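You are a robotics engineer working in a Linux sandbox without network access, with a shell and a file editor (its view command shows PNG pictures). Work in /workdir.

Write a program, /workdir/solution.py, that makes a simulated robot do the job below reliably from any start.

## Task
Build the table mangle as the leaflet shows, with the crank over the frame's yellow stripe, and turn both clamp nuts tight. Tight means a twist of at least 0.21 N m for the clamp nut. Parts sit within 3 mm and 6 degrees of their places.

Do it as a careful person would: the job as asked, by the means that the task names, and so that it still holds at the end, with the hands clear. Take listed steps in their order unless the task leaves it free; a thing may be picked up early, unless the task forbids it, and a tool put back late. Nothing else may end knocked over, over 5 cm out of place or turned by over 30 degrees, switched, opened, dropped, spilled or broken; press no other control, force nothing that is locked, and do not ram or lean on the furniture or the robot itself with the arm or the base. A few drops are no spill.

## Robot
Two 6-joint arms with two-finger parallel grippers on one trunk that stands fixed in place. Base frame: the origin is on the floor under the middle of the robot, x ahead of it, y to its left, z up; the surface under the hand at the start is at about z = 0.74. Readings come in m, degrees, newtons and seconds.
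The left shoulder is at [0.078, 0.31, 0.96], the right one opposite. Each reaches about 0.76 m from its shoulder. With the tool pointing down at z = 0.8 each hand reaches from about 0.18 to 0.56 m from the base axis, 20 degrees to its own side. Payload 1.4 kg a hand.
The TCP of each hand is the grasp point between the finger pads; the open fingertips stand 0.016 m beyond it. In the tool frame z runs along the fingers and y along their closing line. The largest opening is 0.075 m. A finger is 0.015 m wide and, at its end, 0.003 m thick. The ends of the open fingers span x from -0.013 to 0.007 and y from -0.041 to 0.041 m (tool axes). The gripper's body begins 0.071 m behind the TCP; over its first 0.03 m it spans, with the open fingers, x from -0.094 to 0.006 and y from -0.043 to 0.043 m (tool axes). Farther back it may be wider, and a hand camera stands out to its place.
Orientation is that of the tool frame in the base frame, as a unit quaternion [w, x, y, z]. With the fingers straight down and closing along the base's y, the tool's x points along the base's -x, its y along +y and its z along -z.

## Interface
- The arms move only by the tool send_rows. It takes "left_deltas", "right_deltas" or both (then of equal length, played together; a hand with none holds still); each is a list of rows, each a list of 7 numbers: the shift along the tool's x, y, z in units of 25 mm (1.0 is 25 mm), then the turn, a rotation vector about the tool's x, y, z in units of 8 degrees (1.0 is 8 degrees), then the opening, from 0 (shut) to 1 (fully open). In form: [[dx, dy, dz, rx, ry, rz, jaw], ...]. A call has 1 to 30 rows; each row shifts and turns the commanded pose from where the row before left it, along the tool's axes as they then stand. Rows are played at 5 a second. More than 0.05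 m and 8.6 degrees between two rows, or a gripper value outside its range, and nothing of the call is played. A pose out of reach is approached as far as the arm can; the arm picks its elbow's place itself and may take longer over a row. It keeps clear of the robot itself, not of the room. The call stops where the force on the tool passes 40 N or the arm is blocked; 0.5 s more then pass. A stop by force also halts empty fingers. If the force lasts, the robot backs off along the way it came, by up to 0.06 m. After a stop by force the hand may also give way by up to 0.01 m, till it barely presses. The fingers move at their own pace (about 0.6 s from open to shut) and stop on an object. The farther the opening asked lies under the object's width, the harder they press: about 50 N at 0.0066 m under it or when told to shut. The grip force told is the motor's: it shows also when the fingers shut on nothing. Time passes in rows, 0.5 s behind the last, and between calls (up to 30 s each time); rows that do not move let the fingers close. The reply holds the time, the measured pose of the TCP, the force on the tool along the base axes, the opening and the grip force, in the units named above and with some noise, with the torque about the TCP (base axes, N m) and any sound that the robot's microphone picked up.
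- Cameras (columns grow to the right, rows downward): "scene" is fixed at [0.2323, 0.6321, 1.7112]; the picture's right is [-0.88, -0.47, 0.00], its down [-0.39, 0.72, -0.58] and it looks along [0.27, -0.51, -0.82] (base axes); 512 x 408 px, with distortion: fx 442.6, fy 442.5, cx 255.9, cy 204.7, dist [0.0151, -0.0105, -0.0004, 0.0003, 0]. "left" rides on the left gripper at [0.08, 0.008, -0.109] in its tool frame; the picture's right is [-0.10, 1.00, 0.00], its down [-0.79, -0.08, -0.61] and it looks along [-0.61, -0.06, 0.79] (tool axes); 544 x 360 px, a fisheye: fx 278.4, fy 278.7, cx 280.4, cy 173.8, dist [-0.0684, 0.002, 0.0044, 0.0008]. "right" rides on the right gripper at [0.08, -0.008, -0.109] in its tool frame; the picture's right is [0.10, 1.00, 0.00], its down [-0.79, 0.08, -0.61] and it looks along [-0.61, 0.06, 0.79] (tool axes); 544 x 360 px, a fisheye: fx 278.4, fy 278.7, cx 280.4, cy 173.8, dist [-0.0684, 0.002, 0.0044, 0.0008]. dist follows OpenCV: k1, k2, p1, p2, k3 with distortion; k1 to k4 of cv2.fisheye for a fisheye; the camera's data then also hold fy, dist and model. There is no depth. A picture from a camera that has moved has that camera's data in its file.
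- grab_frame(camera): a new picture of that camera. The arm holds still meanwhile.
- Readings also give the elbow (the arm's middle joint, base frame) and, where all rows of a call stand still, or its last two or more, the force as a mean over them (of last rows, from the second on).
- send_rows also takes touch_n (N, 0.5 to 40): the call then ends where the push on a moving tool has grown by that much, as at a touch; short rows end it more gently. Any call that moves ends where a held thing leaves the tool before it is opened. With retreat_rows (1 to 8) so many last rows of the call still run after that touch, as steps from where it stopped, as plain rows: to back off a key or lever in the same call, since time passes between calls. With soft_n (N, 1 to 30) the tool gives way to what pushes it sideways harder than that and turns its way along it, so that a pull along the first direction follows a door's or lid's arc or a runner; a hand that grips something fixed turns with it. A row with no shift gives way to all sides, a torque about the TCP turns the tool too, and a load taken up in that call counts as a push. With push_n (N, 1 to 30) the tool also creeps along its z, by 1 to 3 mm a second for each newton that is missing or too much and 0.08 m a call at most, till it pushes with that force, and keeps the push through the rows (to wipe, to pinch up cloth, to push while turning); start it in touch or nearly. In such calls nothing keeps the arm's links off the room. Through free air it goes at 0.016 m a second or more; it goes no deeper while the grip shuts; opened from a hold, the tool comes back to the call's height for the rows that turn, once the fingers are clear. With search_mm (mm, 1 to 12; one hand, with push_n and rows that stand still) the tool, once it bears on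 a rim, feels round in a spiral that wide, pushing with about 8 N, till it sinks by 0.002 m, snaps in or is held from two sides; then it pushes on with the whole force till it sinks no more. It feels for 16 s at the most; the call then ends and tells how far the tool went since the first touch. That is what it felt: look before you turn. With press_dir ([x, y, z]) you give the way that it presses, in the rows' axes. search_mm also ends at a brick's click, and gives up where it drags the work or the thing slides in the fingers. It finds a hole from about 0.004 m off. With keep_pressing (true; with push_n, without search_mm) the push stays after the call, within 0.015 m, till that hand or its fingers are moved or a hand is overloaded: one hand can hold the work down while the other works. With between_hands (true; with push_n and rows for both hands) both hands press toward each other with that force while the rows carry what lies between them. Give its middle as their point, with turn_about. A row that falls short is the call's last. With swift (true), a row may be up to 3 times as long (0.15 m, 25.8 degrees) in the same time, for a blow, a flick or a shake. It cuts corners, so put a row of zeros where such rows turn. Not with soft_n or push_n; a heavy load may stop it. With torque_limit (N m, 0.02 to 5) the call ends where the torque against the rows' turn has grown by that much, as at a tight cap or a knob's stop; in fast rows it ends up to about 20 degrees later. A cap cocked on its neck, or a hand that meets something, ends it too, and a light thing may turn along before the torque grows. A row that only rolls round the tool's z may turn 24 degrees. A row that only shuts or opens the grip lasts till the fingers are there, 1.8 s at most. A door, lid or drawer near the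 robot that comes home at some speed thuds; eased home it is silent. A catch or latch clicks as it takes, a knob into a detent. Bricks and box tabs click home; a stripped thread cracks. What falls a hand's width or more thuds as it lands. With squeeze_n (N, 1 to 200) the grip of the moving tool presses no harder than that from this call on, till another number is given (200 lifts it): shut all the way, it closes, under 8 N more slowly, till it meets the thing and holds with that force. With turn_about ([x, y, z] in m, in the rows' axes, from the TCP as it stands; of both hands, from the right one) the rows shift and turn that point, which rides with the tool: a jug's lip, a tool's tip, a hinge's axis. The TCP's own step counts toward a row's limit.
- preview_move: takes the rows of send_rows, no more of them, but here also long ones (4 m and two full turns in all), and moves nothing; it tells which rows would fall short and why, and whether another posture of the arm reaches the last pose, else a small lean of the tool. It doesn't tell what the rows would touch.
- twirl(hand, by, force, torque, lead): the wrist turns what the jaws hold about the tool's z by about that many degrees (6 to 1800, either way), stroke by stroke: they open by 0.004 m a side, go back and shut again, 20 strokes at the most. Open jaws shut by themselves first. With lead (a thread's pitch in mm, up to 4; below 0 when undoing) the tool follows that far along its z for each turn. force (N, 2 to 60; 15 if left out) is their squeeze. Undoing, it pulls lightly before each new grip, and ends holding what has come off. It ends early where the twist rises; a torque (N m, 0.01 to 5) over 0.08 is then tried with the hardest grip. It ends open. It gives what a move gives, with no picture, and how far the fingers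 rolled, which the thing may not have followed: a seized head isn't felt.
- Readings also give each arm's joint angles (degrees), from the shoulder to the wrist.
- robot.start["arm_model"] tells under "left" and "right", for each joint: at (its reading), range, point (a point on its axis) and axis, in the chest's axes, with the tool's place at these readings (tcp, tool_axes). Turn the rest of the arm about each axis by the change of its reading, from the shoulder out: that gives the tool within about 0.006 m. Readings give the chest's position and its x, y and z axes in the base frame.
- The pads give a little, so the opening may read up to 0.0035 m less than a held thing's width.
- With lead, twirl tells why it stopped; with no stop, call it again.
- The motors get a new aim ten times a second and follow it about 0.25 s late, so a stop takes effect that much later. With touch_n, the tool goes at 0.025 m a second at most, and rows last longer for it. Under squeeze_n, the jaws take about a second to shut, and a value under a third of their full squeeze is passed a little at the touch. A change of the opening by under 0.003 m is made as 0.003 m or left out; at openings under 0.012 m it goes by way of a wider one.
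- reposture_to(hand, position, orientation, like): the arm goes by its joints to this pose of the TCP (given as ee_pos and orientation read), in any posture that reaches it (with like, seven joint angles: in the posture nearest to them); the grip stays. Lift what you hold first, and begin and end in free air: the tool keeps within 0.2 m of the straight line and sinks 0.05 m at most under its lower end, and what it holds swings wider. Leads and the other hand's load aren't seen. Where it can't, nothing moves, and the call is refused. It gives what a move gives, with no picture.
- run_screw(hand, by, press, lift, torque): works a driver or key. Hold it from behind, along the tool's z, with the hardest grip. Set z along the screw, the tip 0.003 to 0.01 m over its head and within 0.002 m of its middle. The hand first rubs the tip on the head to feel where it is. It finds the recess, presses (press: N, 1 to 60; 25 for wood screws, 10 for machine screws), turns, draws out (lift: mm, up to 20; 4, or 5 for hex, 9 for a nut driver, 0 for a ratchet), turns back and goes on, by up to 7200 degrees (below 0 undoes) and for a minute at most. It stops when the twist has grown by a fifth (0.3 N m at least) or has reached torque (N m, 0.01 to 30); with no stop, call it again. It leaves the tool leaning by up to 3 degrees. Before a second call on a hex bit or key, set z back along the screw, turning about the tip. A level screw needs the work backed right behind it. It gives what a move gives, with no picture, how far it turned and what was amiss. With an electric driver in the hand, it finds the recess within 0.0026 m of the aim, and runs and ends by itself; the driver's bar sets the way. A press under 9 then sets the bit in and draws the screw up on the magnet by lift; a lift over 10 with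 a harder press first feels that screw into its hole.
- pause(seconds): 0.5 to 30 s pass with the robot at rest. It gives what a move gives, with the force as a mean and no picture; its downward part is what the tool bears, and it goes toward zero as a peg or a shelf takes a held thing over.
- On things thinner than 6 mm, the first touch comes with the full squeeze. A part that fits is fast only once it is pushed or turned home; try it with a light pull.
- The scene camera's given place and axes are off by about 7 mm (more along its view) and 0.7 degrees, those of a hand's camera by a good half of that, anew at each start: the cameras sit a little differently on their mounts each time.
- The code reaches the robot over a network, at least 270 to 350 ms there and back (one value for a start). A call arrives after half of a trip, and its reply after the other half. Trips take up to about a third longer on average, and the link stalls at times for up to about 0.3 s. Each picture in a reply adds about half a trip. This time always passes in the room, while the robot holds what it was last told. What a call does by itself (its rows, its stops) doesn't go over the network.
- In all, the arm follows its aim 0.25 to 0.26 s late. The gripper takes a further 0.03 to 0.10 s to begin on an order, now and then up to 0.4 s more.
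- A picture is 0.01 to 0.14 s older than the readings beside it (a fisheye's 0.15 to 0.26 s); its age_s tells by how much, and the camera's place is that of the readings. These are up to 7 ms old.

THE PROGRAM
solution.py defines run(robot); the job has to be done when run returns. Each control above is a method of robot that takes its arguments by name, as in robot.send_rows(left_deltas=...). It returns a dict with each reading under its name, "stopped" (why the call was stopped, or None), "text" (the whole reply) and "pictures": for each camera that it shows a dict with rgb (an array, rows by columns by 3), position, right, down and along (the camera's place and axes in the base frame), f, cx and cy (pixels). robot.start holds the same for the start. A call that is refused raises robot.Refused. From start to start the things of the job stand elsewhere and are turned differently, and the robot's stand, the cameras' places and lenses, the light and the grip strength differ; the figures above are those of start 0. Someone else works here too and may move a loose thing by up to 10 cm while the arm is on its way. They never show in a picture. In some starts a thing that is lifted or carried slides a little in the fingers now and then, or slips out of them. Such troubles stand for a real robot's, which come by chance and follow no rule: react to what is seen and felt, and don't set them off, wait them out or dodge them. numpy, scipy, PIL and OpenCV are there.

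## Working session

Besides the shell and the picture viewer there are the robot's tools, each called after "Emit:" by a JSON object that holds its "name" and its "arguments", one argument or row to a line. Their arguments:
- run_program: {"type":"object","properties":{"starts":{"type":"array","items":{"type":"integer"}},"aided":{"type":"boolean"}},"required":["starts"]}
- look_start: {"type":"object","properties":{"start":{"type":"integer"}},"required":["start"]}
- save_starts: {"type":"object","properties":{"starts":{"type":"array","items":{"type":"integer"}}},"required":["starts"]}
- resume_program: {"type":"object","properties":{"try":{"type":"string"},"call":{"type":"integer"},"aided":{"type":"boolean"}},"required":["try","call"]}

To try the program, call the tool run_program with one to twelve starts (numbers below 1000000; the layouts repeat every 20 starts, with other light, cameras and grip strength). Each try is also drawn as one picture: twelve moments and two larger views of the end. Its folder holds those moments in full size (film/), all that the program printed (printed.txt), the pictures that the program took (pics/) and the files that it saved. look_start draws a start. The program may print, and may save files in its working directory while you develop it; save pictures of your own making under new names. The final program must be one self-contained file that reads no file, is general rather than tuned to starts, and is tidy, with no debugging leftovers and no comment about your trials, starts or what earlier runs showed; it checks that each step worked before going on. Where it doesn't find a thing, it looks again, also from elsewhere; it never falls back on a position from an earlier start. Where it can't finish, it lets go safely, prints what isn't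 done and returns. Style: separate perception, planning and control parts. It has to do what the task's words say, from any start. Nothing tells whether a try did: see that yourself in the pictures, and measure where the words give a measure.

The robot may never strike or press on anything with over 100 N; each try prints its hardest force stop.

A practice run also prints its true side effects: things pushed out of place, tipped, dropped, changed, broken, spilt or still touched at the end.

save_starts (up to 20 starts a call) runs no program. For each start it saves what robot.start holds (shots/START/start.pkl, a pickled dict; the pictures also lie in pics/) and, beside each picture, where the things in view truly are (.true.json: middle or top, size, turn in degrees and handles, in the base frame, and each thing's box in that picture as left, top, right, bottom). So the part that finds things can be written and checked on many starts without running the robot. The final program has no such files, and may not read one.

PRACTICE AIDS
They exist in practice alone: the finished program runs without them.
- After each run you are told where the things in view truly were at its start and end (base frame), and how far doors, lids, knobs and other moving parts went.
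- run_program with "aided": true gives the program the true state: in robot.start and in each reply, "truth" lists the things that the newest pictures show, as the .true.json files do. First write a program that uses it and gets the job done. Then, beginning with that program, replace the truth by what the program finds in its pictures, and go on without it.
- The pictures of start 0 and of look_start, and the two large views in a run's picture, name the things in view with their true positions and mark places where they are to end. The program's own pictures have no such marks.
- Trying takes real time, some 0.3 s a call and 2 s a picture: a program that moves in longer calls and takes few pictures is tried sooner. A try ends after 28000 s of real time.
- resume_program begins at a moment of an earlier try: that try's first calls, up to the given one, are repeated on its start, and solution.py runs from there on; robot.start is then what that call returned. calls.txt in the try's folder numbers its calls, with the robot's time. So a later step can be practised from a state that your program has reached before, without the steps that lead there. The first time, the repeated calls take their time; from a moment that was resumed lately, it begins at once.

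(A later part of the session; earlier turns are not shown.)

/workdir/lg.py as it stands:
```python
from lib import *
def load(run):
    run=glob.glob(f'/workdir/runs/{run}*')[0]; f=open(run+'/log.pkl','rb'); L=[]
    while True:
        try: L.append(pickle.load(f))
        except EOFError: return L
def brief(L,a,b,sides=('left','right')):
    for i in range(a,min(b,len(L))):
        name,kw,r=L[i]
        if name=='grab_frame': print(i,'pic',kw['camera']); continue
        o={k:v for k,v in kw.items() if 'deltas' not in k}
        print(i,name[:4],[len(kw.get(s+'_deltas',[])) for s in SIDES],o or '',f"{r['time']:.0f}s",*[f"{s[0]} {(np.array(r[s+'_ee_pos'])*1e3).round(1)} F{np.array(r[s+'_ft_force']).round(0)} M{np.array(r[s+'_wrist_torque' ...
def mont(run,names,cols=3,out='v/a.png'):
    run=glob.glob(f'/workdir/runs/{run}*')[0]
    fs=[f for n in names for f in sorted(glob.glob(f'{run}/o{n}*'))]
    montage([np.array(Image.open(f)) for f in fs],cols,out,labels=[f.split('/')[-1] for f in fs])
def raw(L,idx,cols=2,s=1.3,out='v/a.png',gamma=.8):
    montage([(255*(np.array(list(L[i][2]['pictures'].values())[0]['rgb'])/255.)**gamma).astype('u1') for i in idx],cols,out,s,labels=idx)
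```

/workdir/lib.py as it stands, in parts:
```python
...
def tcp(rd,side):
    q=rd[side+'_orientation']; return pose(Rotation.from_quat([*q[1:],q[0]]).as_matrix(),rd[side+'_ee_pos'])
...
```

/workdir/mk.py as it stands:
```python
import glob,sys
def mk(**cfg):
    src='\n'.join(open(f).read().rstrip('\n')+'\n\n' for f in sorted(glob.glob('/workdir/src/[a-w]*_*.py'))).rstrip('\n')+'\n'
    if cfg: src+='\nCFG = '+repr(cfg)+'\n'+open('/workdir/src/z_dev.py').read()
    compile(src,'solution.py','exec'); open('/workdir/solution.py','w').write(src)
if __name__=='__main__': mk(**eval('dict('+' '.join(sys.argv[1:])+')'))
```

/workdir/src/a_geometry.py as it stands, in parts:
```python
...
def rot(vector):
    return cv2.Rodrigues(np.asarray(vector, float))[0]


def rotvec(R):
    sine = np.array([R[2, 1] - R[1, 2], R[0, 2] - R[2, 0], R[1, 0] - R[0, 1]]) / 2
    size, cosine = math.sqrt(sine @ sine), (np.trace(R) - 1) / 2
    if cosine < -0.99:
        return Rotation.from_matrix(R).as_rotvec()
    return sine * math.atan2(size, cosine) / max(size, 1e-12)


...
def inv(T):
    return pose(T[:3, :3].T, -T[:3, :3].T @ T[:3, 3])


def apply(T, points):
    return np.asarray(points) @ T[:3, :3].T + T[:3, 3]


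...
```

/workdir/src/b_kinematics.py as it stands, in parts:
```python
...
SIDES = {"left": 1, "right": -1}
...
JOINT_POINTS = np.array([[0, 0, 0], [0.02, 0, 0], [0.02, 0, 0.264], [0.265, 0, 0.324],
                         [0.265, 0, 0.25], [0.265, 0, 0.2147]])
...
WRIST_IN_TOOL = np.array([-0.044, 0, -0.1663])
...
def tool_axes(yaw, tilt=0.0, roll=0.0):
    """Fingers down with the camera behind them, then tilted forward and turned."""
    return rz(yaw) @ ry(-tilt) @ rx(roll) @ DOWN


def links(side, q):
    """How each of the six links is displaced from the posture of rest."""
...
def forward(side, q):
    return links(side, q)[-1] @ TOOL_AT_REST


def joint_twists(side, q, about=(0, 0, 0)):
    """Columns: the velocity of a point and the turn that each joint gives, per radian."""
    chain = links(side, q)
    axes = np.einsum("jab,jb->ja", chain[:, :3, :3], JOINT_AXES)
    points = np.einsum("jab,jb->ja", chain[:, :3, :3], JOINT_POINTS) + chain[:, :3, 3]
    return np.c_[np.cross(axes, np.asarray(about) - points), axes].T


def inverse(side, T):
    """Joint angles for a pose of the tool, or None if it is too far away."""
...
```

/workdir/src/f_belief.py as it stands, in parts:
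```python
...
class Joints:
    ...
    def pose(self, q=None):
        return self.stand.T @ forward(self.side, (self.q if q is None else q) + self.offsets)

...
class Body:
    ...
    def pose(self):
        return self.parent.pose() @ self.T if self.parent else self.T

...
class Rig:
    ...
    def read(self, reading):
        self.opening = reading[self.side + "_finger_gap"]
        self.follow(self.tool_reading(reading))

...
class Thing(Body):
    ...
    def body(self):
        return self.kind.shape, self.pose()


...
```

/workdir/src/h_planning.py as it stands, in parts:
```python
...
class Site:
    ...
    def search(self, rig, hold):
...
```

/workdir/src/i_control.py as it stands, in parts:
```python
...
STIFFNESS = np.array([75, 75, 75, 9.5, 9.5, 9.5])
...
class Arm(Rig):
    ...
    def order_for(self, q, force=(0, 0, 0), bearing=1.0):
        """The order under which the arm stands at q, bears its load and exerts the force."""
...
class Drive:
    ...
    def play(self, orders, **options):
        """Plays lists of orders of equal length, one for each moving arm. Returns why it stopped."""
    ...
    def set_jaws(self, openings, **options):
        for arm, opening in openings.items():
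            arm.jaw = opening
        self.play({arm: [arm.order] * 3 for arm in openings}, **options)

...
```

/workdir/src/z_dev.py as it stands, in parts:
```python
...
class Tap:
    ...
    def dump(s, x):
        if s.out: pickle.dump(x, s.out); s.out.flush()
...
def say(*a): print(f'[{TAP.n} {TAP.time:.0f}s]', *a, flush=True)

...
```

```bash
cd /workdir; cat > exp1.py <<'E'
import re
arm=job.arms[1]; out=[]
def rows_for(Ts):
    P=[forward(arm.side,arm.order)]+Ts
    return [[*map(float,np.r_[T[:3,3]/.025,np.degrees(rotvec(T[:3,:3]))/8,1.0])] for T in [inv(a)@b for a,b in zip(P,P[1:])]]
first=True
for z in (0.76,0.82,0.93,1.02):
  for y in (-0.3,-0.18,-0.07,0.05):
    for yaw,tilt in ((0,45),(0,15),(0,0),(45,30),(90,0),(90,30),(-40,15)):
        R=tool_axes(yaw,tilt); xs=np.arange(0.40,0.11,-0.01)
        Ts=[pose(R,(x,y,z)) for x in xs]
        rep=robot.robot.preview_move(right_deltas=rows_for(Ts))
        if first: print(rep['text']); first=False
        out.append((z,y,yaw,tilt,xs,rep['text']))
pickle.dump(out,open('prev.pkl','wb'))
E
python - <<'E'
import mk
mk.mk(do="G.update(locals()); exec("+repr(open('/workdir/exp1.py').read())+",G)")
E
```

```text
(no output)
```

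Emit:
{"name": "run_program", "arguments": {
  "starts": [0],
  "aided": true
}}

```text
start 0: the program ran to its end; ended at 33 s after 112 calls; force stops 0; side effects: none; picture: runs/014_start0/film.png
truly, at the start (base frame, m): mangle frame middle [0.555, 0.059, 0.836], turned -93.0 degrees; crank roller middle [0.548, 0.279, 0.759], turned 8.0 degrees; pressure roller middle [0.503, 0.362, 0.766], turned 8.0 degrees; drip pan middle [0.616, 0.486, 0.75], turned 22.0 degrees; mangle top bar middle [0.573, -0.191, 0.766], turned 5.0 degrees; bearing block middle [0.343, 0.248, 0.753], turned 43.0 degrees; feed board middle [0.515, -0.384, 0.758], turned 12.0 degrees; rubber spring middle [0.488, -0.118, 0.748], turned -55.0 degrees; bearing block middle [0.359, 0.038, 0.753], turned -136.0 degrees; feed board middle [0.499, -0.311, 0.758], turned 12.0 degrees; rubber spring middle [0.426, 0.033, 0.748], turned 116.0 degrees; clamp nut middle [0.371, -0.098, 0.747], turned -85.0 degrees; clamp nut middle [0.327, -0.163, 0.747], turned -124.0 degrees; ribbed board middle [0.497, -0.301, 0.747], turned -78.0 degrees; roller rest middle [0.508, 0.327, 0.754], turned -82.0 degrees
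truly, at the end (base frame, m): mangle frame middle [0.555, 0.059, 0.836], turned -93.0 degrees; crank roller middle [0.548, 0.279, 0.759], turned 8.0 degrees; pressure roller middle [0.503, 0.362, 0.766], turned 8.0 degrees; drip pan middle [0.616, 0.486, 0.75], turned 22.0 degrees; mangle top bar middle [0.573, -0.191, 0.766], turned 5.0 degrees; bearing block middle [0.343, 0.248, 0.753], turned 43.0 degrees; feed board middle [0.515, -0.384, 0.758], turned 12.0 degrees; rubber spring middle [0.488, -0.118, 0.748], turned -55.0 degrees; bearing block middle [0.359, 0.038, 0.753], turned -136.0 degrees; feed board middle [0.499, -0.311, 0.758], turned 12.0 degrees; rubber spring middle [0.426, 0.033, 0.748], turned 116.0 degrees; clamp nut middle [0.371, -0.098, 0.747], turned -85.0 degrees; clamp nut middle [0.327, -0.163, 0.747], turned -124.0 degrees; ribbed board middle [0.497, -0.301, 0.747], turned -78.0 degrees; roller rest middle [0.508, 0.327, 0.754], turned -82.0 degrees
right hand would fall short: row 10, 11, 12, 13, 14, 15, 16, 17, 18, 19, 20, 21, 22, 23, 24, 25, 26, 27, 28, 29, 30 (row 10: the arm would meet the robot's body; short by 0.011 m and 0.0 degrees; no clear posture reaches the last pose from here)
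[0 0s] end, cpu 1
```

```bash
cd /workdir; cat > q1.py <<'E'
from lib import *
import re
O=pickle.load(open('runs/014_start0/prev.pkl','rb')); D=[]
for z,y,yaw,tilt,xs,t in O:
    m=re.search(r'\(row (\d+): ([^;]*); short by ([\d.]+) m',t)
    if not m: print(z,y,yaw,tilt,'ok'); continue
    k=int(m[1])-1; x=xs[k]+float(m[3]); T=pose(tool_axes(yaw,tilt),(x,y,z)); q=inverse('right',T)
    if 'body' in m[2] and k>0:
        cam=apply(T,[.085,-.008,-.115]); wr=apply(T,WRIST_IN_TOOL); Ls=links('right',q); w5=apply(Ls[2],JOINT_POINTS[3])
        print(z,y,yaw,tilt,f'x {x:.3f}','cam',(cam*1e3).round(),'wrist',(wr*1e3).round(),'j5',(w5*1e3).round(),q.round()); D.append((T,q))
    else: print(z,y,yaw,tilt,f'x {x:.3f}',m[2][:50]) if 'body' in m[2] else None
pickle.dump(D,open('v/body.pkl','wb'))
E
python q1.py | cut -c1-150 | head -n 100
```

```text
0.76 -0.3 0 45 x 0.321 cam [ 180. -308.  781.] wrist [ 235. -300.  909.] j5 [ 182. -300.  961.] [  0.  17. 171. -53.   0.   0.]
0.76 -0.3 0 15 x 0.295 cam [ 183. -308.  849.] wrist [ 294. -300.  932.] j5 [ 275. -300. 1004.] [  0.  13. 148.   3.   0.   0.]
0.76 -0.3 0 0 x 0.206 cam [ 121. -308.  875.] wrist [ 250. -300.  926.] j5 [ 250. -300. 1000.] [  0.  10. 154.  16.   0.   0.]
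0.76 -0.3 45 30 x 0.270 cam [ 183. -398.  817.] wrist [ 238. -332.  926.] j5 [ 215. -328.  996.] [-10.   6. 162.  -6.  24.  51.]
0.76 -0.3 90 0 x 0.229 cam [ 237. -385.  875.] wrist [ 229. -256.  926.] j5 [ 229. -256. 1000.] [ 15.   7. 158.  15.   0.  75.]
0.76 -0.3 90 30 x 0.229 cam [ 237. -431.  817.] wrist [ 229. -345.  926.] j5 [ 240. -348.  999.] [-15.  10. 155.  23.  29. 107.]
0.76 -0.3 -40 15 x 0.276 cam [ 185. -234.  849.] wrist [ 276. -300.  932.] j5 [ 261. -300. 1005.] [  0.  11. 152.   6. -10. -39.]
0.76 -0.18 0 45 x 0.321 cam [ 180. -188.  781.] wrist [ 235. -180.  909.] j5 [ 196. -207.  966.] [ 35.  18. 161. -39. -24. -26.]
0.76 -0.18 0 15 x 0.295 cam [ 183. -188.  849.] wrist [ 294. -180.  932.] j5 [ 279. -188. 1004.] [ 27.  18. 141.   8.  -7. -26.]
0.76 -0.18 0 0 x 0.179 cam [  94. -188.  875.] wrist [ 223. -180.  926.] j5 [ 223. -180. 1000.] [ 36.  12. 151.  17.   0. -36.]
0.76 -0.18 45 30 x 0.270 cam [ 183. -278.  817.] wrist [ 238. -212.  926.] j5 [ 206. -228.  991.] [ 26.   9. 161. -18.   9.  16.]
0.76 -0.18 90 0 x 0.229 cam [ 237. -265.  875.] wrist [ 229. -136.  926.] j5 [ 229. -136. 1000.] [ 44.  17. 144.  19.   0.  46.]
0.76 -0.18 90 30 x 0.229 cam [ 237. -311.  817.] wrist [ 229. -225.  926.] j5 [ 214. -232.  998.] [ 24.   7. 159.   0.  27.  63.]
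0.76 -0.18 -40 15 x 0.276 cam [ 185. -114.  849.] wrist [ 276. -180.  932.] j5 [ 269. -183. 1006.] [ 29.  17. 142.  16. -14. -69.]
0.76 -0.07 0 45 x 0.321 cam [180. -78. 781.] wrist [235. -70. 909.] j5 [ 211. -100.  972.] [ 53.  26. 141. -18. -34. -43.]
0.76 -0.07 0 15 x 0.295 cam [183. -78. 849.] wrist [294. -70. 932.] j5 [ 285.  -80. 1005.] [ 44.  28. 123.  17. -10. -43.]
0.76 -0.07 0 0 x 0.172 cam [ 87. -78. 875.] wrist [216. -70. 926.] j5 [ 216.  -70. 1000.] [ 56.  24. 133.  23.   0. -56.]
0.76 -0.07 45 30 x 0.270 cam [ 183. -168.  817.] wrist [ 238. -102.  926.] j5 [ 213. -129.  990.] [ 48.  19. 145. -14.  -2.  -3.]
0.76 -0.07 90 0 x 0.229 cam [ 237. -155.  875.] wrist [229. -26. 926.] j5 [ 229.  -26. 1000.] [ 58.  30. 121.  28.   0.  32.]
0.76 -0.07 90 30 x 0.229 cam [ 237. -201.  817.] wrist [ 229. -115.  926.] j5 [ 209. -136.  994.] [ 48.  17. 147.  -7.  20.  38.]
0.76 -0.07 -40 15 x 0.277 cam [186.  -4. 849.] wrist [277. -70. 932.] j5 [ 276.  -70. 1006.] [ 47.  28. 123.  28. -15. -87.]
0.76 0.05 0 45 x 0.321 cam [180.  42. 781.] wrist [235.  50. 909.] j5 [221.  23. 976.] [ 63.  40. 111.   5. -39. -55.]
0.76 0.05 0 15 x 0.297 cam [185.  42. 849.] wrist [296.  50. 932.] j5 [ 290.   41. 1005.] [ 56.  44.  94.  33. -12. -55.]
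0.76 0.05 0 0 x 0.172 cam [ 87.  42. 875.] wrist [216.  50. 926.] j5 [ 216.   50. 1000.] [ 66.  40. 104.  36.   0. -66.]
0.76 0.05 45 30 x 0.270 cam [183. -48. 817.] wrist [238.  18. 926.] j5 [221. -13. 991.] [ 61.  33. 120.  -2.  -8. -14.]
0.76 0.05 90 0 x 0.229 cam [237. -35. 875.] wrist [229.  94. 926.] j5 [ 229.   94. 1000.] [67. 48. 88. 44.  0. 23.]
0.76 0.05 90 30 x 0.229 cam [237. -81. 817.] wrist [229.   5. 926.] j5 [213. -24. 992.] [ 61.  31. 124.  -1.  14.  26.]
0.76 0.05 -40 15 x 0.276 cam [185. 116. 849.] wrist [276.  50. 932.] j5 [ 277.   53. 1006.] [ 58.  45.  93.  44. -15. -99.]
0.82 -0.3 0 45 x 0.323 cam [ 182. -308.  841.] wrist [ 237. -300.  969.] j5 [ 184. -300. 1021.] [  0. -11. 167. -20.   0.   0.]
0.82 -0.3 0 15 x 0.240 cam [ 128. -308.  909.] wrist [ 239. -300.  992.] j5 [ 220. -300. 1064.] [  0. -13. 154.  24.   0.   0.]
0.82 -0.3 0 0 x 0.229 cam [ 144. -308.  935.] wrist [ 273. -300.  986.] j5 [ 273. -300. 1060.] [  0.   0. 144.  36.   0.   0.]
0.82 -0.3 45 30 x 0.226 cam [ 139. -398.  877.] wrist [ 194. -332.  986.] j5 [ 173. -327. 1057.] [-13. -25. 163.  25.  25.  55.]
0.82 -0.3 90 0 x 0.220 cam [ 228. -385.  935.] wrist [ 220. -256.  986.] j5 [ 220. -256. 1060.] [ 15. -11. 154.  37.   0.  75.]
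0.82 -0.3 90 30 x 0.225 cam [ 233. -431.  877.] wrist [ 225. -345.  986.] j5 [ 236. -348. 1059.] [-15.  -7. 151.  45.  29. 107.]
0.82 -0.3 -40 15 x 0.212 cam [ 121. -234.  909.] wrist [ 212. -300.  992.] j5 [ 197. -300. 1065.] [  0. -20. 159.  30. -10. -39.]
0.82 -0.18 0 45 x 0.323 cam [ 182. -188.  841.] wrist [ 237. -180.  969.] j5 [ 198. -207. 1026.] [ 34.  -2. 158. -15. -23. -26.]
0.82 -0.18 0 15 x 0.182 cam [  70. -188.  909.] wrist [ 181. -180.  992.] j5 [ 172. -190. 1065.] [ 45. -14. 155.  29. -10. -44.]
0.82 -0.18 0 0 x 0.172 cam [  87. -188.  935.] wrist [ 216. -180.  986.] j5 [ 216. -180. 1060.] [ 38.  -3. 147.  36.   0. -38.]
0.82 -0.18 45 30 x 0.226 cam [ 139. -278.  877.] wrist [ 194. -212.  986.] j5 [ 164. -232. 1050.] [ 33. -21. 163.   8.   6.  10.]
0.82 -0.18 90 0 x 0.220 cam [ 228. -265.  935.] wrist [ 220. -136.  986.] j5 [ 220. -136. 1060.] [ 46.   4. 140.  36.   0.  44.]
0.82 -0.18 90 30 x 0.225 cam [ 233. -311.  877.] wrist [ 225. -225.  986.] j5 [ 209. -232. 1058.] [ 24. -11. 154.  23.  27.  62.]
0.82 -0.18 -40 15 x 0.212 cam [ 121. -114.  909.] wrist [ 212. -180.  992.] j5 [ 208. -182. 1066.] [ 38.  -6. 148.  35. -15. -78.]
0.82 -0.07 0 45 x 0.323 cam [182. -78. 841.] wrist [237. -70. 969.] j5 [ 213. -101. 1032.] [ 52.  13. 138.  -2. -34. -43.]
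0.82 -0.07 0 15 x 0.183 cam [ 71. -78. 909.] wrist [182. -70. 992.] j5 [ 178.  -78. 1065.] [ 62.   7. 135.  31. -13. -61.]
0.82 -0.07 0 0 x 0.172 cam [ 87. -78. 935.] wrist [216. -70. 986.] j5 [ 216.  -70. 1060.] [ 56.  13. 129.  38.   0. -56.]
0.82 -0.07 45 30 x 0.226 cam [ 139. -168.  877.] wrist [ 194. -102.  986.] j5 [ 174. -132. 1050.] [ 56.  -0. 147.   3.  -5.  -9.]
0.82 -0.07 90 0 x 0.220 cam [ 228. -155.  935.] wrist [220. -26. 986.] j5 [ 220.  -26. 1060.] [ 60.  20. 119.  41.   0.  30.]
0.82 -0.07 90 30 x 0.225 cam [ 233. -201.  877.] wrist [ 225. -115.  986.] j5 [ 206. -137. 1054.] [ 48.   3. 143.  11.  19.  38.]
0.82 -0.07 -40 15 x 0.212 cam [121.  -4. 909.] wrist [212. -70. 992.] j5 [ 213.  -68. 1066.] [ 57.  12. 128.  41. -15. -97.]
0.82 0.05 0 45 x 0.324 cam [183.  42. 841.] wrist [238.  50. 969.] j5 [ 224.   23. 1036.] [ 63.  32. 108.  16. -39. -54.]
0.82 0.05 0 15 x 0.184 cam [ 72.  42. 909.] wrist [183.  50. 992.] j5 [ 181.   44. 1066.] [ 71.  29. 105.  41. -14. -70.]
0.82 0.05 0 0 x 0.171 cam [ 86.  42. 935.] wrist [215.  50. 986.] j5 [ 215.   50. 1060.] [ 66.  33. 100.  47.   0. -66.]
0.82 0.05 45 30 x 0.226 cam [139. -48. 877.] wrist [194.  18. 986.] j5 [ 181.  -14. 1051.] [ 67.  20. 122.  10. -11. -19.]
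0.82 0.05 90 0 x 0.220 cam [228. -35. 935.] wrist [220.  94. 986.] j5 [ 220.   94. 1060.] [68. 41. 86. 53.  0. 22.]
0.82 0.05 90 30 x 0.225 cam [233. -81. 877.] wrist [225.   5. 986.] j5 [ 209.  -25. 1052.] [ 62.  21. 121.  11.  14.  25.]
0.82 0.05 -40 15 x 0.213 cam [122. 116. 909.] wrist [213.  50. 992.] j5 [ 215.   55. 1066.] [  66.   33.   98.   53.  -14. -107.]
0.93 -0.3 0 45 x 0.290 cam [ 149. -308.  951.] wrist [ 204. -300. 1079.] j5 [ 151. -300. 1131.] [  0. -43. 152.  26.   0.   0.]
0.93 -0.3 0 15 x 0.231 cam [ 119. -308. 1019.] wrist [ 230. -300. 1102.] j5 [ 211. -300. 1174.] [  0. -27. 136.  56.   0.   0.]
0.93 -0.3 0 0 x 0.179 cam [  94. -308. 1045.] wrist [ 223. -300. 1096.] j5 [ 223. -300. 1170.] [  0. -24. 135.  69.   0.   0.]
0.93 -0.3 45 30 x 0.185 cam [  98. -398.  987.] wrist [ 153. -332. 1096.] j5 [ 136. -326. 1168.] [-19. -46. 144.  68.  27.  60.]
0.93 -0.3 90 0 x 0.182 cam [ 190. -385. 1045.] wrist [ 182. -256. 1096.] j5 [ 182. -256. 1170.] [ 20. -33. 139.  73.   0.  70.]
0.93 -0.3 90 30 x 0.184 cam [ 192. -431.  987.] wrist [ 184. -345. 1096.] j5 [ 197. -350. 1169.] [-20. -28. 137.  82.  28. 113.]
0.93 -0.3 -40 15 x 0.165 cam [  74. -234. 1019.] wrist [ 165. -300. 1102.] j5 [ 150. -300. 1175.] [  0. -43. 142.  70. -10. -39.]
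0.93 -0.18 0 45 x 0.132 cam [  -9. -188.  951.] wrist [  46. -180. 1079.] j5 [  44. -171. 1152.] [  97.  -32.  143.   76.  -45. -100.]
0.93 -0.18 0 15 ok
0.93 -0.18 0 0 ok
0.93 -0.18 45 30 x 0.221 cam [ 134. -278.  987.] wrist [ 189. -212. 1096.] j5 [ 159. -232. 1160.] [ 34. -35. 142.  43.   5.   9.]
0.93 -0.18 90 0 ok
0.93 -0.18 90 30 x 0.117 cam [ 125. -311.  987.] wrist [ 117. -225. 1096.] j5 [  98. -250. 1163.] [ 53. -51. 146.  60.  18.  33.]
0.93 -0.18 -40 15 ok
0.93 -0.07 0 45 x 0.114 cam [-27. -78. 951.] wrist [  28.  -70. 1079.] j5 [  26.  -60. 1152.] [  98.   -4.  124.   68.  -44. -101.]
0.93 -0.07 0 15 ok
0.93 -0.07 0 0 ok
0.93 -0.07 45 30 ok
0.93 -0.07 90 0 ok
0.93 -0.07 90 30 ok
0.93 -0.07 -40 15 ok
0.93 0.05 0 45 x 0.123 cam [-18.  42. 951.] wrist [  37.   50. 1079.] j5 [  36.   55. 1153.] [ 94.  20.  97.  67. -45. -95.]
0.93 0.05 0 15 ok
0.93 0.05 45 30 ok
0.93 0.05 90 30 ok
1.02 -0.3 0 45 ok
1.02 -0.18 45 30 ok
1.02 -0.18 90 30 ok
1.02 -0.07 0 15 ok
1.02 -0.07 45 30 ok
1.02 -0.07 90 30 ok
1.02 0.05 0 45 x 0.124 cam [ -17.   42. 1041.] wrist [  38.   50. 1169.] j5 [  37.   55. 1243.] [ 94.  19.  77.  87. -45. -95.]
1.02 0.05 45 30 ok
1.02 0.05 90 30 ok
```

```bash
cd /workdir; cat >> lg.py <<'E'
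def orders(L,side,a,b,T0):
    """nominal commanded pose after each call a..b-1 from T0"""
    out={}
    T=T0.copy()
    for i in range(a,b):
        for r in L[i][1].get(side+'_deltas',[]): T=T@pose(rot(np.radians(np.array(r[3:6])*8)),np.array(r[:3])*.025)
        out[i]=T.copy()
    return out
E
python - <<'E'
from lg import *
L=load('013')
for side,a in (('left',101),('right',105)):
    T0=tcp(L[a][2],side); O=orders(L,side,a+1,115,T0)
    for i in range(106,115):
        A=tcp(L[i][2],side); q=inverse(side,A); qo=inverse(side,O[i]); J=joint_twists(side,q,A[:3,3])
        w=np.linalg.solve(J.T,STIFFNESS*np.radians(qo-q))
        print(side[0],i,'lead',(O[i][:3,3]-A[:3,3])*1e3,np.degrees(rotvec(O[i][:3,:3]@A[:3,:3].T)),'W',w.round(1),'read',L[i][2][side+'_ft_force'])
E
```

```text
l 106 lead [-0.5  0.4 -0.4] [0.01 0.15 0.  ] W [-0.1  0.2  0.1 -0.   0.  -0. ] read [-2.1, -0.3, 0.4]
l 107 lead [-53.15 -11.96  -6.87] [ 0.15  4.62 -3.97] W [-59.5  -7.4  26.5   0.5  -6.2   1.2] read [10.5, 3.0, -1.1]
l 108 lead [-60.1  -16.33 -10.11] [-0.74  6.58 -5.46] W [-59.9  -8.4  26.8   0.4  -5.8   1.2] read [8.3, 3.2, -0.1]
l 109 lead [-71.48 -15.94 -16.17] [-0.57  9.38 -6.8 ] W [-61.8  -9.2  26.9   0.4  -5.7   1.1] read [9.9, 4.3, -0.2]
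l 110 lead [-87.89 -14.18 -23.74] [-0.19 13.2  -8.42] W [-65.2 -10.3  27.3   0.4  -5.7   1.1] read [10.8, 3.2, 0.2]
l 111 lead [-12.5   -8.62   1.22] [-0.32 -1.1  -0.4 ] W [-23.3  -5.2   3.7   0.5  -4.    0.6] read [-16.2, -4.2, 7.7]
l 112 lead [-51.9  -12.32 -23.38] [-0.06  7.39 -3.46] W [-39.4  -6.7   9.5   0.1  -3.8   0.8] read [-0.8, 0.2, 0.5]
l 113 lead [-43.24  -9.41 -24.55] [ 0.09  7.39 -2.76] W [-34.7   0.6   6.9  -0.8  -2.5  -0.2] read [0.5, -1.1, -2.1]
l 114 lead [-43.34  -9.51 -24.85] [ 0.09  7.39 -2.76] W [-34.7   0.5   6.5  -0.8  -2.6  -0.2] read [0.4, -1.2, -1.5]
r 106 lead [0.1 0.4 0.2] [ 0.26 -0.01 -0.02] W [-0.4 -0.5  0.   0.1 -0.1  0.1] read [1.0, -0.1, 0.7]
r 107 lead [-57.14 -24.03  -6.85] [-4.07  4.61  1.08] W [-56.8 -31.5  20.2   6.   -8.5   2.6] read [8.8, 0.1, -0.2]
r 108 lead [-63.57 -36.61 -10.09] [-7.15  6.12  1.4 ] W [-57.7 -33.3  21.5   6.   -8.3   2.7] read [8.3, 1.4, 0.2]
r 109 lead [-75.34 -47.33 -15.72] [-9.83  8.83  2.11] W [-59.6 -33.2  22.1   5.8  -8.1   2.6] read [9.5, 1.3, 1.1]
r 110 lead [-92.46 -62.78 -22.09] [-13.39  12.68   3.08] W [-63.2 -34.4  22.8   5.8  -8.1   2.6] read [10.6, 1.0, -1.6]
r 111 lead [-8.98 -2.55 -1.07] [-0.47 -3.37  0.5 ] W [-26.9 -19.8  -4.5   4.5  -7.6   2.4] read [-15.1, -6.7, 4.7]
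r 112 lead [-49.18 -16.55 -21.87] [-4.83  4.66  2.85] W [-42.8 -25.3   0.5   4.7  -8.3   2.8] read [-2.1, -2.7, -0.1]
r 113 lead [-50.38 -16.75 -22.77] [-4.94  4.91  2.81] W [-43.1 -24.7   0.5   4.6  -8.3   2.7] read [-1.4, -3.0, -0.6]
r 114 lead [-44.2   -1.91 -18.19] [-3.99  4.69  3.73] W [-37.5 -16.5  -1.8   2.8  -6.7   1.8] read [-0.1, -2.9, -1.6]
```

```bash
cd /workdir; cat > exp1.py <<'E'
arms=job.arms; D=job.drive
def show(tag):
    for arm in arms:
        A=forward(arm.side,arm.joints.q); J=joint_twists(arm.side,arm.joints.q,A[:3,3]); w=np.linalg.solve(J.T,STIFFNESS*np.radians(arm.order-arm.joints.q))
        say(tag,arm.side[0],A[:3,3]*1e3,'dq',arm.order-arm.joints.q,'W',w,'read',D.reply[arm.side+'_ft_force'],D.reply[arm.side+'_wrist_torque'])
for arm in arms:
    arm.read(robot.start); arm.order=arm.joints.q.copy(); arm.jaw=0.0
show('0')
q0={a:a.joints.q.copy() for a in arms}
for f in (5,10,14,18,22,0):
    D.play({a:list(np.linspace(a.order,a.order_for(q0[a],np.array([-f,0,0.2*f])),7)[1:])+[a.order_for(q0[a],np.array([-f,0,0.2*f]))]*3 for a in arms}); show(f)
    if f==22:
        q0={a:a.joints.q.copy() for a in arms}
D.set_jaws({a:0.042 for a in arms}); show('open')
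E
cat > mkx.py <<'E'
import mk,sys
mk.mk(do="G.update(locals()); exec("+repr(open('/workdir/exp1.py').read())+",G)",**eval('dict('+' '.join(sys.argv[1:])+')'))
E
python mkx.py "ck='/workdir/runs/013_start0/ck96.pkl'"
```

```text
(no output)
```

Emit:
{"name": "resume_program", "arguments": {
  "try": "013_start0",
  "call": 106,
  "aided": true
}}

```text
start 0: the program ran to its end; ended at 307 s after 7 calls; force stops 0; side effects: none; picture: runs/015_start0/film.png
truly, at the start (base frame, m): mangle frame middle [0.555, 0.059, 0.836], turned -93.0 degrees; crank roller middle [0.548, 0.279, 0.759], turned 8.0 degrees; pressure roller middle [0.503, 0.362, 0.766], turned 8.0 degrees; drip pan middle [0.616, 0.486, 0.75], turned 22.0 degrees; mangle top bar middle [0.573, -0.191, 0.766], turned 5.0 degrees; bearing block middle [0.343, 0.248, 0.753], turned 43.0 degrees; feed board middle [0.515, -0.384, 0.758], turned 12.0 degrees; rubber spring middle [0.488, -0.118, 0.748], turned -55.0 degrees; bearing block middle [0.359, 0.038, 0.753], turned -136.0 degrees; feed board middle [0.499, -0.311, 0.758], turned 12.0 degrees; rubber spring middle [0.426, 0.033, 0.748], turned 116.0 degrees; clamp nut middle [0.371, -0.098, 0.747], turned -85.0 degrees; clamp nut middle [0.327, -0.163, 0.747], turned -124.0 degrees; ribbed board middle [0.497, -0.301, 0.747], turned -78.0 degrees; roller rest middle [0.508, 0.327, 0.754], turned -82.0 degrees
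truly, at the end (base frame, m): mangle frame middle [0.548, 0.059, 0.836], turned -93.0 degrees; crank roller middle [0.548, 0.279, 0.759], turned 8.0 degrees; pressure roller middle [0.503, 0.362, 0.766], turned 8.0 degrees; drip pan middle [0.616, 0.486, 0.75], turned 22.0 degrees; mangle top bar middle [0.573, -0.191, 0.766], turned 5.0 degrees; bearing block middle [0.343, 0.248, 0.753], turned 43.0 degrees; feed board middle [0.515, -0.384, 0.758], turned 12.0 degrees; rubber spring middle [0.377, -0.473, 0.748], turned -90.0 degrees; bearing block middle [0.379, 0.449, 0.754], turned -45.0 degrees; feed board middle [0.499, -0.311, 0.758], turned 12.0 degrees; rubber spring middle [0.331, 0.555, 0.748], turned -170.0 degrees; clamp nut middle [0.35, 0.499, 0.747], turned -4.0 degrees; clamp nut middle [0.325, -0.524, 0.747], turned 169.0 degrees; roller rest middle [0.508, 0.327, 0.754], turned -82.0 degrees; ribbed board middle [0.497, -0.301, 0.747], turned -78.0 degrees; leaflet middle [0.847, 0.034, 0.873], turned -86.0 degrees
] [0.03, -0.19, 0.17]
[97 291s] 5 r [483.4 -47.5 814.8] dq [ 0.8  0.2  0.6  4.4  1.5 -0. ] W [-3.3  1.   0.9 -0.2  0.3 -0.2] read [4.0, -1.4, 0.4] [0.32, -0.27, 0.29]
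[98 294s] 10 l [493.4 169.3 819.4] dq [-0.7  0.3  2.3  9.  -1.6  0. ] W [-10.1   1.    1.5  -0.1  -0.3  -0.1] read [7.4, 0.1, 0.3] [-0.02, -0.16, 0.09]
[98 294s] 10 r [481.3 -47.6 813.7] dq [ 1.7  0.3  1.4  8.4  3.2 -0.1] W [-8.   0.9  1.7 -0.2  0.3 -0.2] read [5.9, -1.9, 0.5] [0.41, -0.41, 0.29]
[99 296s] 14 l [491.8 168.9 818.8] dq [-1.   0.6  3.  12.7 -2.4  0.1] W [-12.7   0.9   2.1  -0.1  -0.1  -0.1] read [10.9, 0.7, -0.3] [-0.21, -0.22, 0.01]
[99 296s] 14 r [479.9 -47.4 813.6] dq [ 2.4  0.4  2.2 11.6  4.4 -0.1] W [-12.1   0.6   2.   -0.2   0.1  -0.1] read [10.6, -1.7, 0.2] [0.38, -0.43, 0.31]
[100 299s] STOPPED stopped in row 9 (left hand): the arm was blocked; the commanded pose is now the measured one
[100 299s] TEXT stops so far: 1 | stopped in row 9 (left hand): the arm was blocked; the commanded pose is now the measured one
[100 299s] 18 l [492.9 170.4 821.2] dq [0. 0. 0. 0. 0. 0.] W [-0.  0. -0. -0.  0.  0.] read [-0.9, 0.7, -0.5] [-0.21, -0.39, -0.03]
[100 299s] 18 r [480.7 -47.5 815.2] dq [0. 0. 0. 0. 0. 0.] W [-0.  0. -0.  0.  0.  0.] read [1.6, 0.7, 0.1] [0.01, -0.28, -0.07]
[101 302s] STOPPED stopped in row 9 (left hand): the arm was blocked; the commanded pose is now the measured one
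[101 302s] TEXT stops so far: 2 | stopped in row 9 (left hand): the arm was blocked; the commanded pose is now the measured one
[101 302s] 22 l [489.  170.4 820.9] dq [0. 0. 0. 0. 0. 0.] W [-0.  0. -0. -0.  0.  0.] read [-2.9, 1.8, 3.2] [-0.13, -0.4, 0.02]
[101 302s] 22 r [476.1 -47.4 815.2] dq [0. 0. 0. 0. 0. 0.] W [-0.  0. -0.  0.  0.  0.] read [0.3, 0.5, 0.6] [0.15, -0.42, -0.06]
[102 305s] TEXT stops so far: 2
[102 305s] 0 l [489.  170.3 821.1] dq [ 0.  0.  0. -0. -0. -0.] W [-0.   0.1 -0.2 -0.  -0.  -0. ] read [-0.8, 1.7, 1.0] [-0.14, -0.42, -0.05]
[102 305s] 0 r [476.2 -47.6 815.2] dq [ 0.1 -0.   0.1 -0.2 -0.1 -0. ] W [-0.7 -0.4 -0.2  0.1 -0.2  0.1] read [-0.4, -1.2, -0.1] [0.26, -0.32, 0.03]
[103 307s] TEXT stops so far: 2
[103 307s]   jaws left 42.0 F 0.1 right 42.0 F 0.0
[103 307s] open l [486.4 171.2 819.1] dq [ 0.  -0.   0.  -0.8 -0.  -0. ] W [-0.5  0.4 -0.5 -0.1 -0.3 -0.1] read [0.7, -0.2, 0.3] [0.05, -0.06, 0.01]
[103 307s] open r [474.3 -48.6 814.3] dq [ 0.  -0.   0.2 -0.8 -0.2 -0.2] W [-1.2 -1.  -0.6  0.3 -0.5  0.1] read [-0.5, -0.3, -0.2] [0.0, -0.02, -0.01]
[103 307s] end, cpu 0
```

```bash
cd /workdir; sed -i 's/for f in (5,10,14,18,22,0):/for f in (6,8,10,12,14,16,0):/; s/0\.2\*f/0.7*f/g; s/if f==22/if f==16/' exp1.py; sed -i "s/'dq',arm.order-arm.joints.q,//" exp1.py; python mkx.py "ck='/workdir/runs/013_start0/ck96.pkl'"
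```

```text
(no output)
```

Emit:
{"name": "resume_program", "arguments": {
  "try": "013_start0",
  "call": 106,
  "aided": false
}}

```text
start 0: the program ran to its end; ended at 308 s after 8 calls; force stops 0; side effects: none; picture: runs/016_start0/film.png
truly, at the start (base frame, m): mangle frame middle [0.555, 0.059, 0.836], turned -93.0 degrees; crank roller middle [0.548, 0.279, 0.759], turned 8.0 degrees; pressure roller middle [0.503, 0.362, 0.766], turned 8.0 degrees; drip pan middle [0.616, 0.486, 0.75], turned 22.0 degrees; mangle top bar middle [0.573, -0.191, 0.766], turned 5.0 degrees; bearing block middle [0.343, 0.248, 0.753], turned 43.0 degrees; feed board middle [0.515, -0.384, 0.758], turned 12.0 degrees; rubber spring middle [0.488, -0.118, 0.748], turned -55.0 degrees; bearing block middle [0.359, 0.038, 0.753], turned -136.0 degrees; feed board middle [0.499, -0.311, 0.758], turned 12.0 degrees; rubber spring middle [0.426, 0.033, 0.748], turned 116.0 degrees; clamp nut middle [0.371, -0.098, 0.747], turned -85.0 degrees; clamp nut middle [0.327, -0.163, 0.747], turned -124.0 degrees; ribbed board middle [0.497, -0.301, 0.747], turned -78.0 degrees; roller rest middle [0.508, 0.327, 0.754], turned -82.0 degrees
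truly, at the end (base frame, m): mangle frame middle [0.549, 0.059, 0.836], turned -93.0 degrees; crank roller middle [0.548, 0.279, 0.759], turned 8.0 degrees; pressure roller middle [0.503, 0.362, 0.766], turned 8.0 degrees; drip pan middle [0.616, 0.486, 0.75], turned 22.0 degrees; mangle top bar middle [0.573, -0.191, 0.766], turned 5.0 degrees; bearing block middle [0.343, 0.248, 0.753], turned 43.0 degrees; feed board middle [0.515, -0.384, 0.758], turned 12.0 degrees; bearing block middle [0.379, 0.449, 0.754], turned -45.0 degrees; feed board middle [0.499, -0.311, 0.758], turned 12.0 degrees; clamp nut middle [0.35, 0.499, 0.747], turned -4.0 degrees; roller rest middle [0.508, 0.327, 0.754], turned -82.0 degrees; ribbed board middle [0.497, -0.301, 0.747], turned -78.0 degrees; leaflet middle [0.847, 0.034, 0.873], turned -86.0 degrees
[96 288s] 0 l [496.5 171.7 821.1] W [-0.  0. -0. -0.  0.  0.] read [-1.2, 0.0, -0.3] [-0.02, -0.13, 0.1]
[96 288s] 0 r [485.3 -48.7 815.2] W [-0.  0. -0.  0.  0.  0.] read [0.5, 0.5, -1.0] [0.07, -0.05, 0.14]
[97 291s] 6 l [495.5 169.9 821.3] W [-6.3  0.7  3.5 -0.1 -0.3 -0. ] read [1.8, -0.4, -0.1] [0.03, -0.33, 0.2]
[97 291s] 6 r [483.7 -47.4 815.5] W [-4.6  0.4  3.9 -0.1  0.2 -0.1] read [4.8, -1.7, 0.2] [0.4, -0.34, 0.35]
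[98 294s] 8 l [495.2 169.5 821.4] W [-7.9  1.   4.7 -0.1 -0.2 -0.1] read [6.8, 0.3, -0.3] [-0.14, 0.0, -0.03]
[98 294s] 8 r [483.2 -47.  815.4] W [-6.5  0.4  5.2 -0.1  0.2 -0.1] read [4.5, -2.0, 0.5] [0.38, -0.38, 0.24]
[99 296s] 10 l [494.8 169.1 821.5] W [-9.1  0.7  6.  -0.1 -0.1 -0. ] read [9.2, 0.6, -0.4] [-0.06, 0.02, 0.04]
[99 296s] 10 r [482.7 -46.6 815.6] W [-8.2  0.7  6.3 -0.2  0.2 -0.1] read [7.2, -2.1, 0.3] [0.39, -0.37, 0.26]
[100 299s] 12 l [494.4 168.9 821.5] W [-11.2   0.9   7.2  -0.1  -0.2  -0.1] read [9.1, 0.2, -0.3] [-0.03, -0.3, 0.05]
[100 299s] 12 r [481.9 -46.6 815.4] W [-10.4   0.4   7.4  -0.1   0.   -0.1] read [9.4, -1.7, -1.2] [0.41, -0.36, 0.23]
[101 301s] 14 l [493.2 169.  821.3] W [-11.7   0.5   8.2  -0.    0.1  -0. ] read [8.7, 1.2, 0.1] [-0.21, -0.34, -0.01]
[101 301s] 14 r [480.4 -46.5 815.3] W [-11.5   0.8   8.5  -0.2   0.1  -0.1] read [9.5, -1.0, -1.0] [0.42, -0.38, 0.17]
[102 304s] 16 l [488.4 169.3 821.4] W [-10.6  -0.6   6.8   0.1   0.    0.1] read [7.9, 0.6, -0.8] [-0.22, -0.36, -0.02]
[102 304s] 16 r [474.9 -45.8 815.7] W [-10.3   1.5   8.1  -0.4   0.3  -0.1] read [11.6, -0.5, -0.5] [0.29, -0.22, -0.1]
[103 307s] 0 l [489.8 170.6 821.5] W [-0.7 -0.1  0.5  0.  -0.  -0. ] read [3.3, -0.3, 0.1] [-0.06, 0.1, -0.02]
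[103 307s] 0 r [477.1 -47.2 815.9] W [-2.1 -1.2  0.2  0.3 -0.4  0.2] read [2.8, 1.2, -0.1] [-0.14, 0.16, 0.03]
[104 308s]   jaws left 42.0 F 0.2 right 42.0 F 0.2
[104 308s] open l [489.8 170.6 821.5] W [-0.9  0.2  0.5 -0.1 -0.1 -0.1] read [0.2, 0.4, -0.5] [0.0, -0.05, 0.03]
[104 308s] open r [477.2 -47.2 815.8] W [-2.3 -1.3  0.2  0.3 -0.4  0.2] read [0.5, 0.0, -1.1] [0.01, -0.02, -0.01]
[104 308s] end, cpu 1
```

```bash
cd /workdir; python - <<'E'
from lg import *
for run,n in (('015',4),('016',8)):
  L=load(run)
  for side in SIDES:
    O=orders(L,side,1,n,tcp(L[0][2],side))
    for i in range(1,n):
        r=L[i][2]; A=tcp(r,side); q=inverse(side,A); qo=inverse(side,O[i]); J=joint_twists(side,q,A[:3,3])
        tau=-J.T@np.r_[r.get(side+'_mean force',r[side+'_ft_force']),r[side+'_wrist_torque']]
        print(run,side[0],i,'dq',(qo-q).round(1),'K dq',(STIFFNESS*np.radians(qo-q)).round(1),'tau',tau.round(1), r.get(side+'_mean force'))
E
```

```text
015 l 1 dq [-0.4  0.2  1.2  4.5 -0.6  0.1] K dq [-0.5  0.3  1.5  0.7 -0.1  0. ] tau [-0.3  1.1  1.5  0.8 -0.2 -0.1] [2.26, -0.33, 1.48]
015 l 2 dq [-0.7  0.3  2.3  9.  -1.6  0. ] K dq [-1.   0.4  3.   1.5 -0.3  0. ] tau [-1.1  1.4  3.1  1.7 -0.4 -0. ] [7.83, -0.12, 0.51]
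015 l 3 dq [-1.   0.6  3.  12.7 -2.4  0.1] K dq [-1.3  0.7  3.9  2.1 -0.4  0. ] tau [-1.7  1.9  4.4  2.5 -0.4 -0.1] [11.73, 0.36, 0.09]
015 r 1 dq [ 0.8  0.2  0.6  4.4  1.5 -0. ] K dq [ 1.1  0.3  0.8  0.7  0.3 -0. ] tau [ 1.   1.1  1.3  0.9  0.2 -0. ] [3.29, -1.19, 0.79]
015 r 2 dq [ 1.7  0.3  1.4  8.4  3.2 -0.1] K dq [ 2.2  0.4  1.9  1.4  0.5 -0. ] tau [ 2.2  1.1  1.9  1.4  0.5 -0. ] [6.37, -2.2, 0.0]
015 r 3 dq [ 2.4  0.4  2.2 11.6  4.4 -0.1] K dq [ 3.2  0.6  2.8  1.9  0.7 -0. ] tau [ 3.1  1.7  3.2  2.1  0.8 -0. ] [10.35, -1.95, 0.22]
016 l 1 dq [-0.4 -0.7  0.7  3.  -0.6  0.2] K dq [-0.6 -0.9  0.9  0.5 -0.1  0. ] tau [-0.4  0.6  1.2  0.8 -0.3 -0.1] [2.36, -0.29, 0.06]
016 l 2 dq [-0.5 -0.9  0.9  4.  -1.   0. ] K dq [-0.7 -1.2  1.2  0.7 -0.2  0. ] tau [-1.   0.9  2.3  1.2 -0.2 -0. ] [6.39, 0.42, 0.16]
016 l 3 dq [-0.7 -1.1  1.   5.2 -1.1  0.1] K dq [-0.9 -1.5  1.3  0.9 -0.2  0. ] tau [-1.1  1.1  3.   1.6 -0.3 -0. ] [8.67, -0.12, -0.09]
016 l 4 dq [-0.9 -1.4  1.2  6.2 -1.4  0.1] K dq [-1.1 -1.8  1.6  1.  -0.2  0. ] tau [-1.2  1.3  3.3  1.9 -0.4 -0. ] [8.81, 0.04, -0.29]
016 l 5 dq [-1.  -1.5  1.3  7.2 -1.7  0.1] K dq [-1.4 -2.   1.7  1.2 -0.3  0. ] tau [-1.6  1.4  3.1  1.8 -0.5 -0. ] [7.83, 1.27, 0.19]
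016 l 6 dq [-1.2 -1.1  1.2  7.  -1.6  0. ] K dq [-1.6 -1.5  1.6  1.2 -0.3  0. ] tau [-1.5  1.4  3.1  1.9 -0.4 -0. ] [8.17, 0.98, -0.11]
016 l 7 dq [-0.1 -0.1  0.   0.3 -0.3  0. ] K dq [-0.2 -0.2  0.1  0.  -0.   0. ] tau [-0.5  0.2  1.   0.5 -0.1 -0. ] [3.43, 0.29, -0.43]
016 r 1 dq [ 1.  -0.8  0.2  3.3  1.3  0.1] K dq [ 1.2 -1.1  0.2  0.6  0.2  0. ] tau [ 1.2  1.   1.4  1.   0.2 -0. ] [4.01, -1.33, 0.21]
016 r 2 dq [ 1.3 -1.1  0.3  4.4  1.6  0.1] K dq [ 1.7 -1.5  0.4  0.7  0.3  0. ] tau [1.7 1.  1.6 1.2 0.4 0. ] [4.94, -1.67, -0.01]
016 r 3 dq [ 1.7 -1.4  0.4  5.4  1.9  0.1] K dq [ 2.2 -1.8  0.5  0.9  0.3  0. ] tau [2.3 1.  2.1 1.5 0.5 0. ] [7.25, -1.75, -0.46]
016 r 4 dq [ 2.1 -1.7  0.5  6.3  2.2  0.1] K dq [ 2.7 -2.2  0.7  1.   0.4  0. ] tau [2.6 1.1 2.4 1.7 0.6 0.1] [8.42, -1.61, -0.59]
016 r 5 dq [ 2.4 -1.9  0.5  7.1  2.6  0.2] K dq [ 3.1 -2.5  0.7  1.2  0.4  0. ] tau [3.1 1.2 2.7 1.9 0.8 0.1] [9.51, -1.94, -0.54]
016 r 6 dq [ 2.4 -1.7  0.4  7.1  2.9  1. ] K dq [ 3.2 -2.3  0.5  1.2  0.5  0.2] tau [3.1 1.1 3.1 2.1 0.8 0.3] [11.06, -0.49, -0.95]
016 r 7 dq [ 0.2 -0.2  0.2  0.   0.3  0.2] K dq [ 0.2 -0.2  0.3  0.   0.1  0. ] tau [ 0.3  0.2  0.9  0.4  0.1 -0.1] [3.08, 1.02, -0.08]
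```

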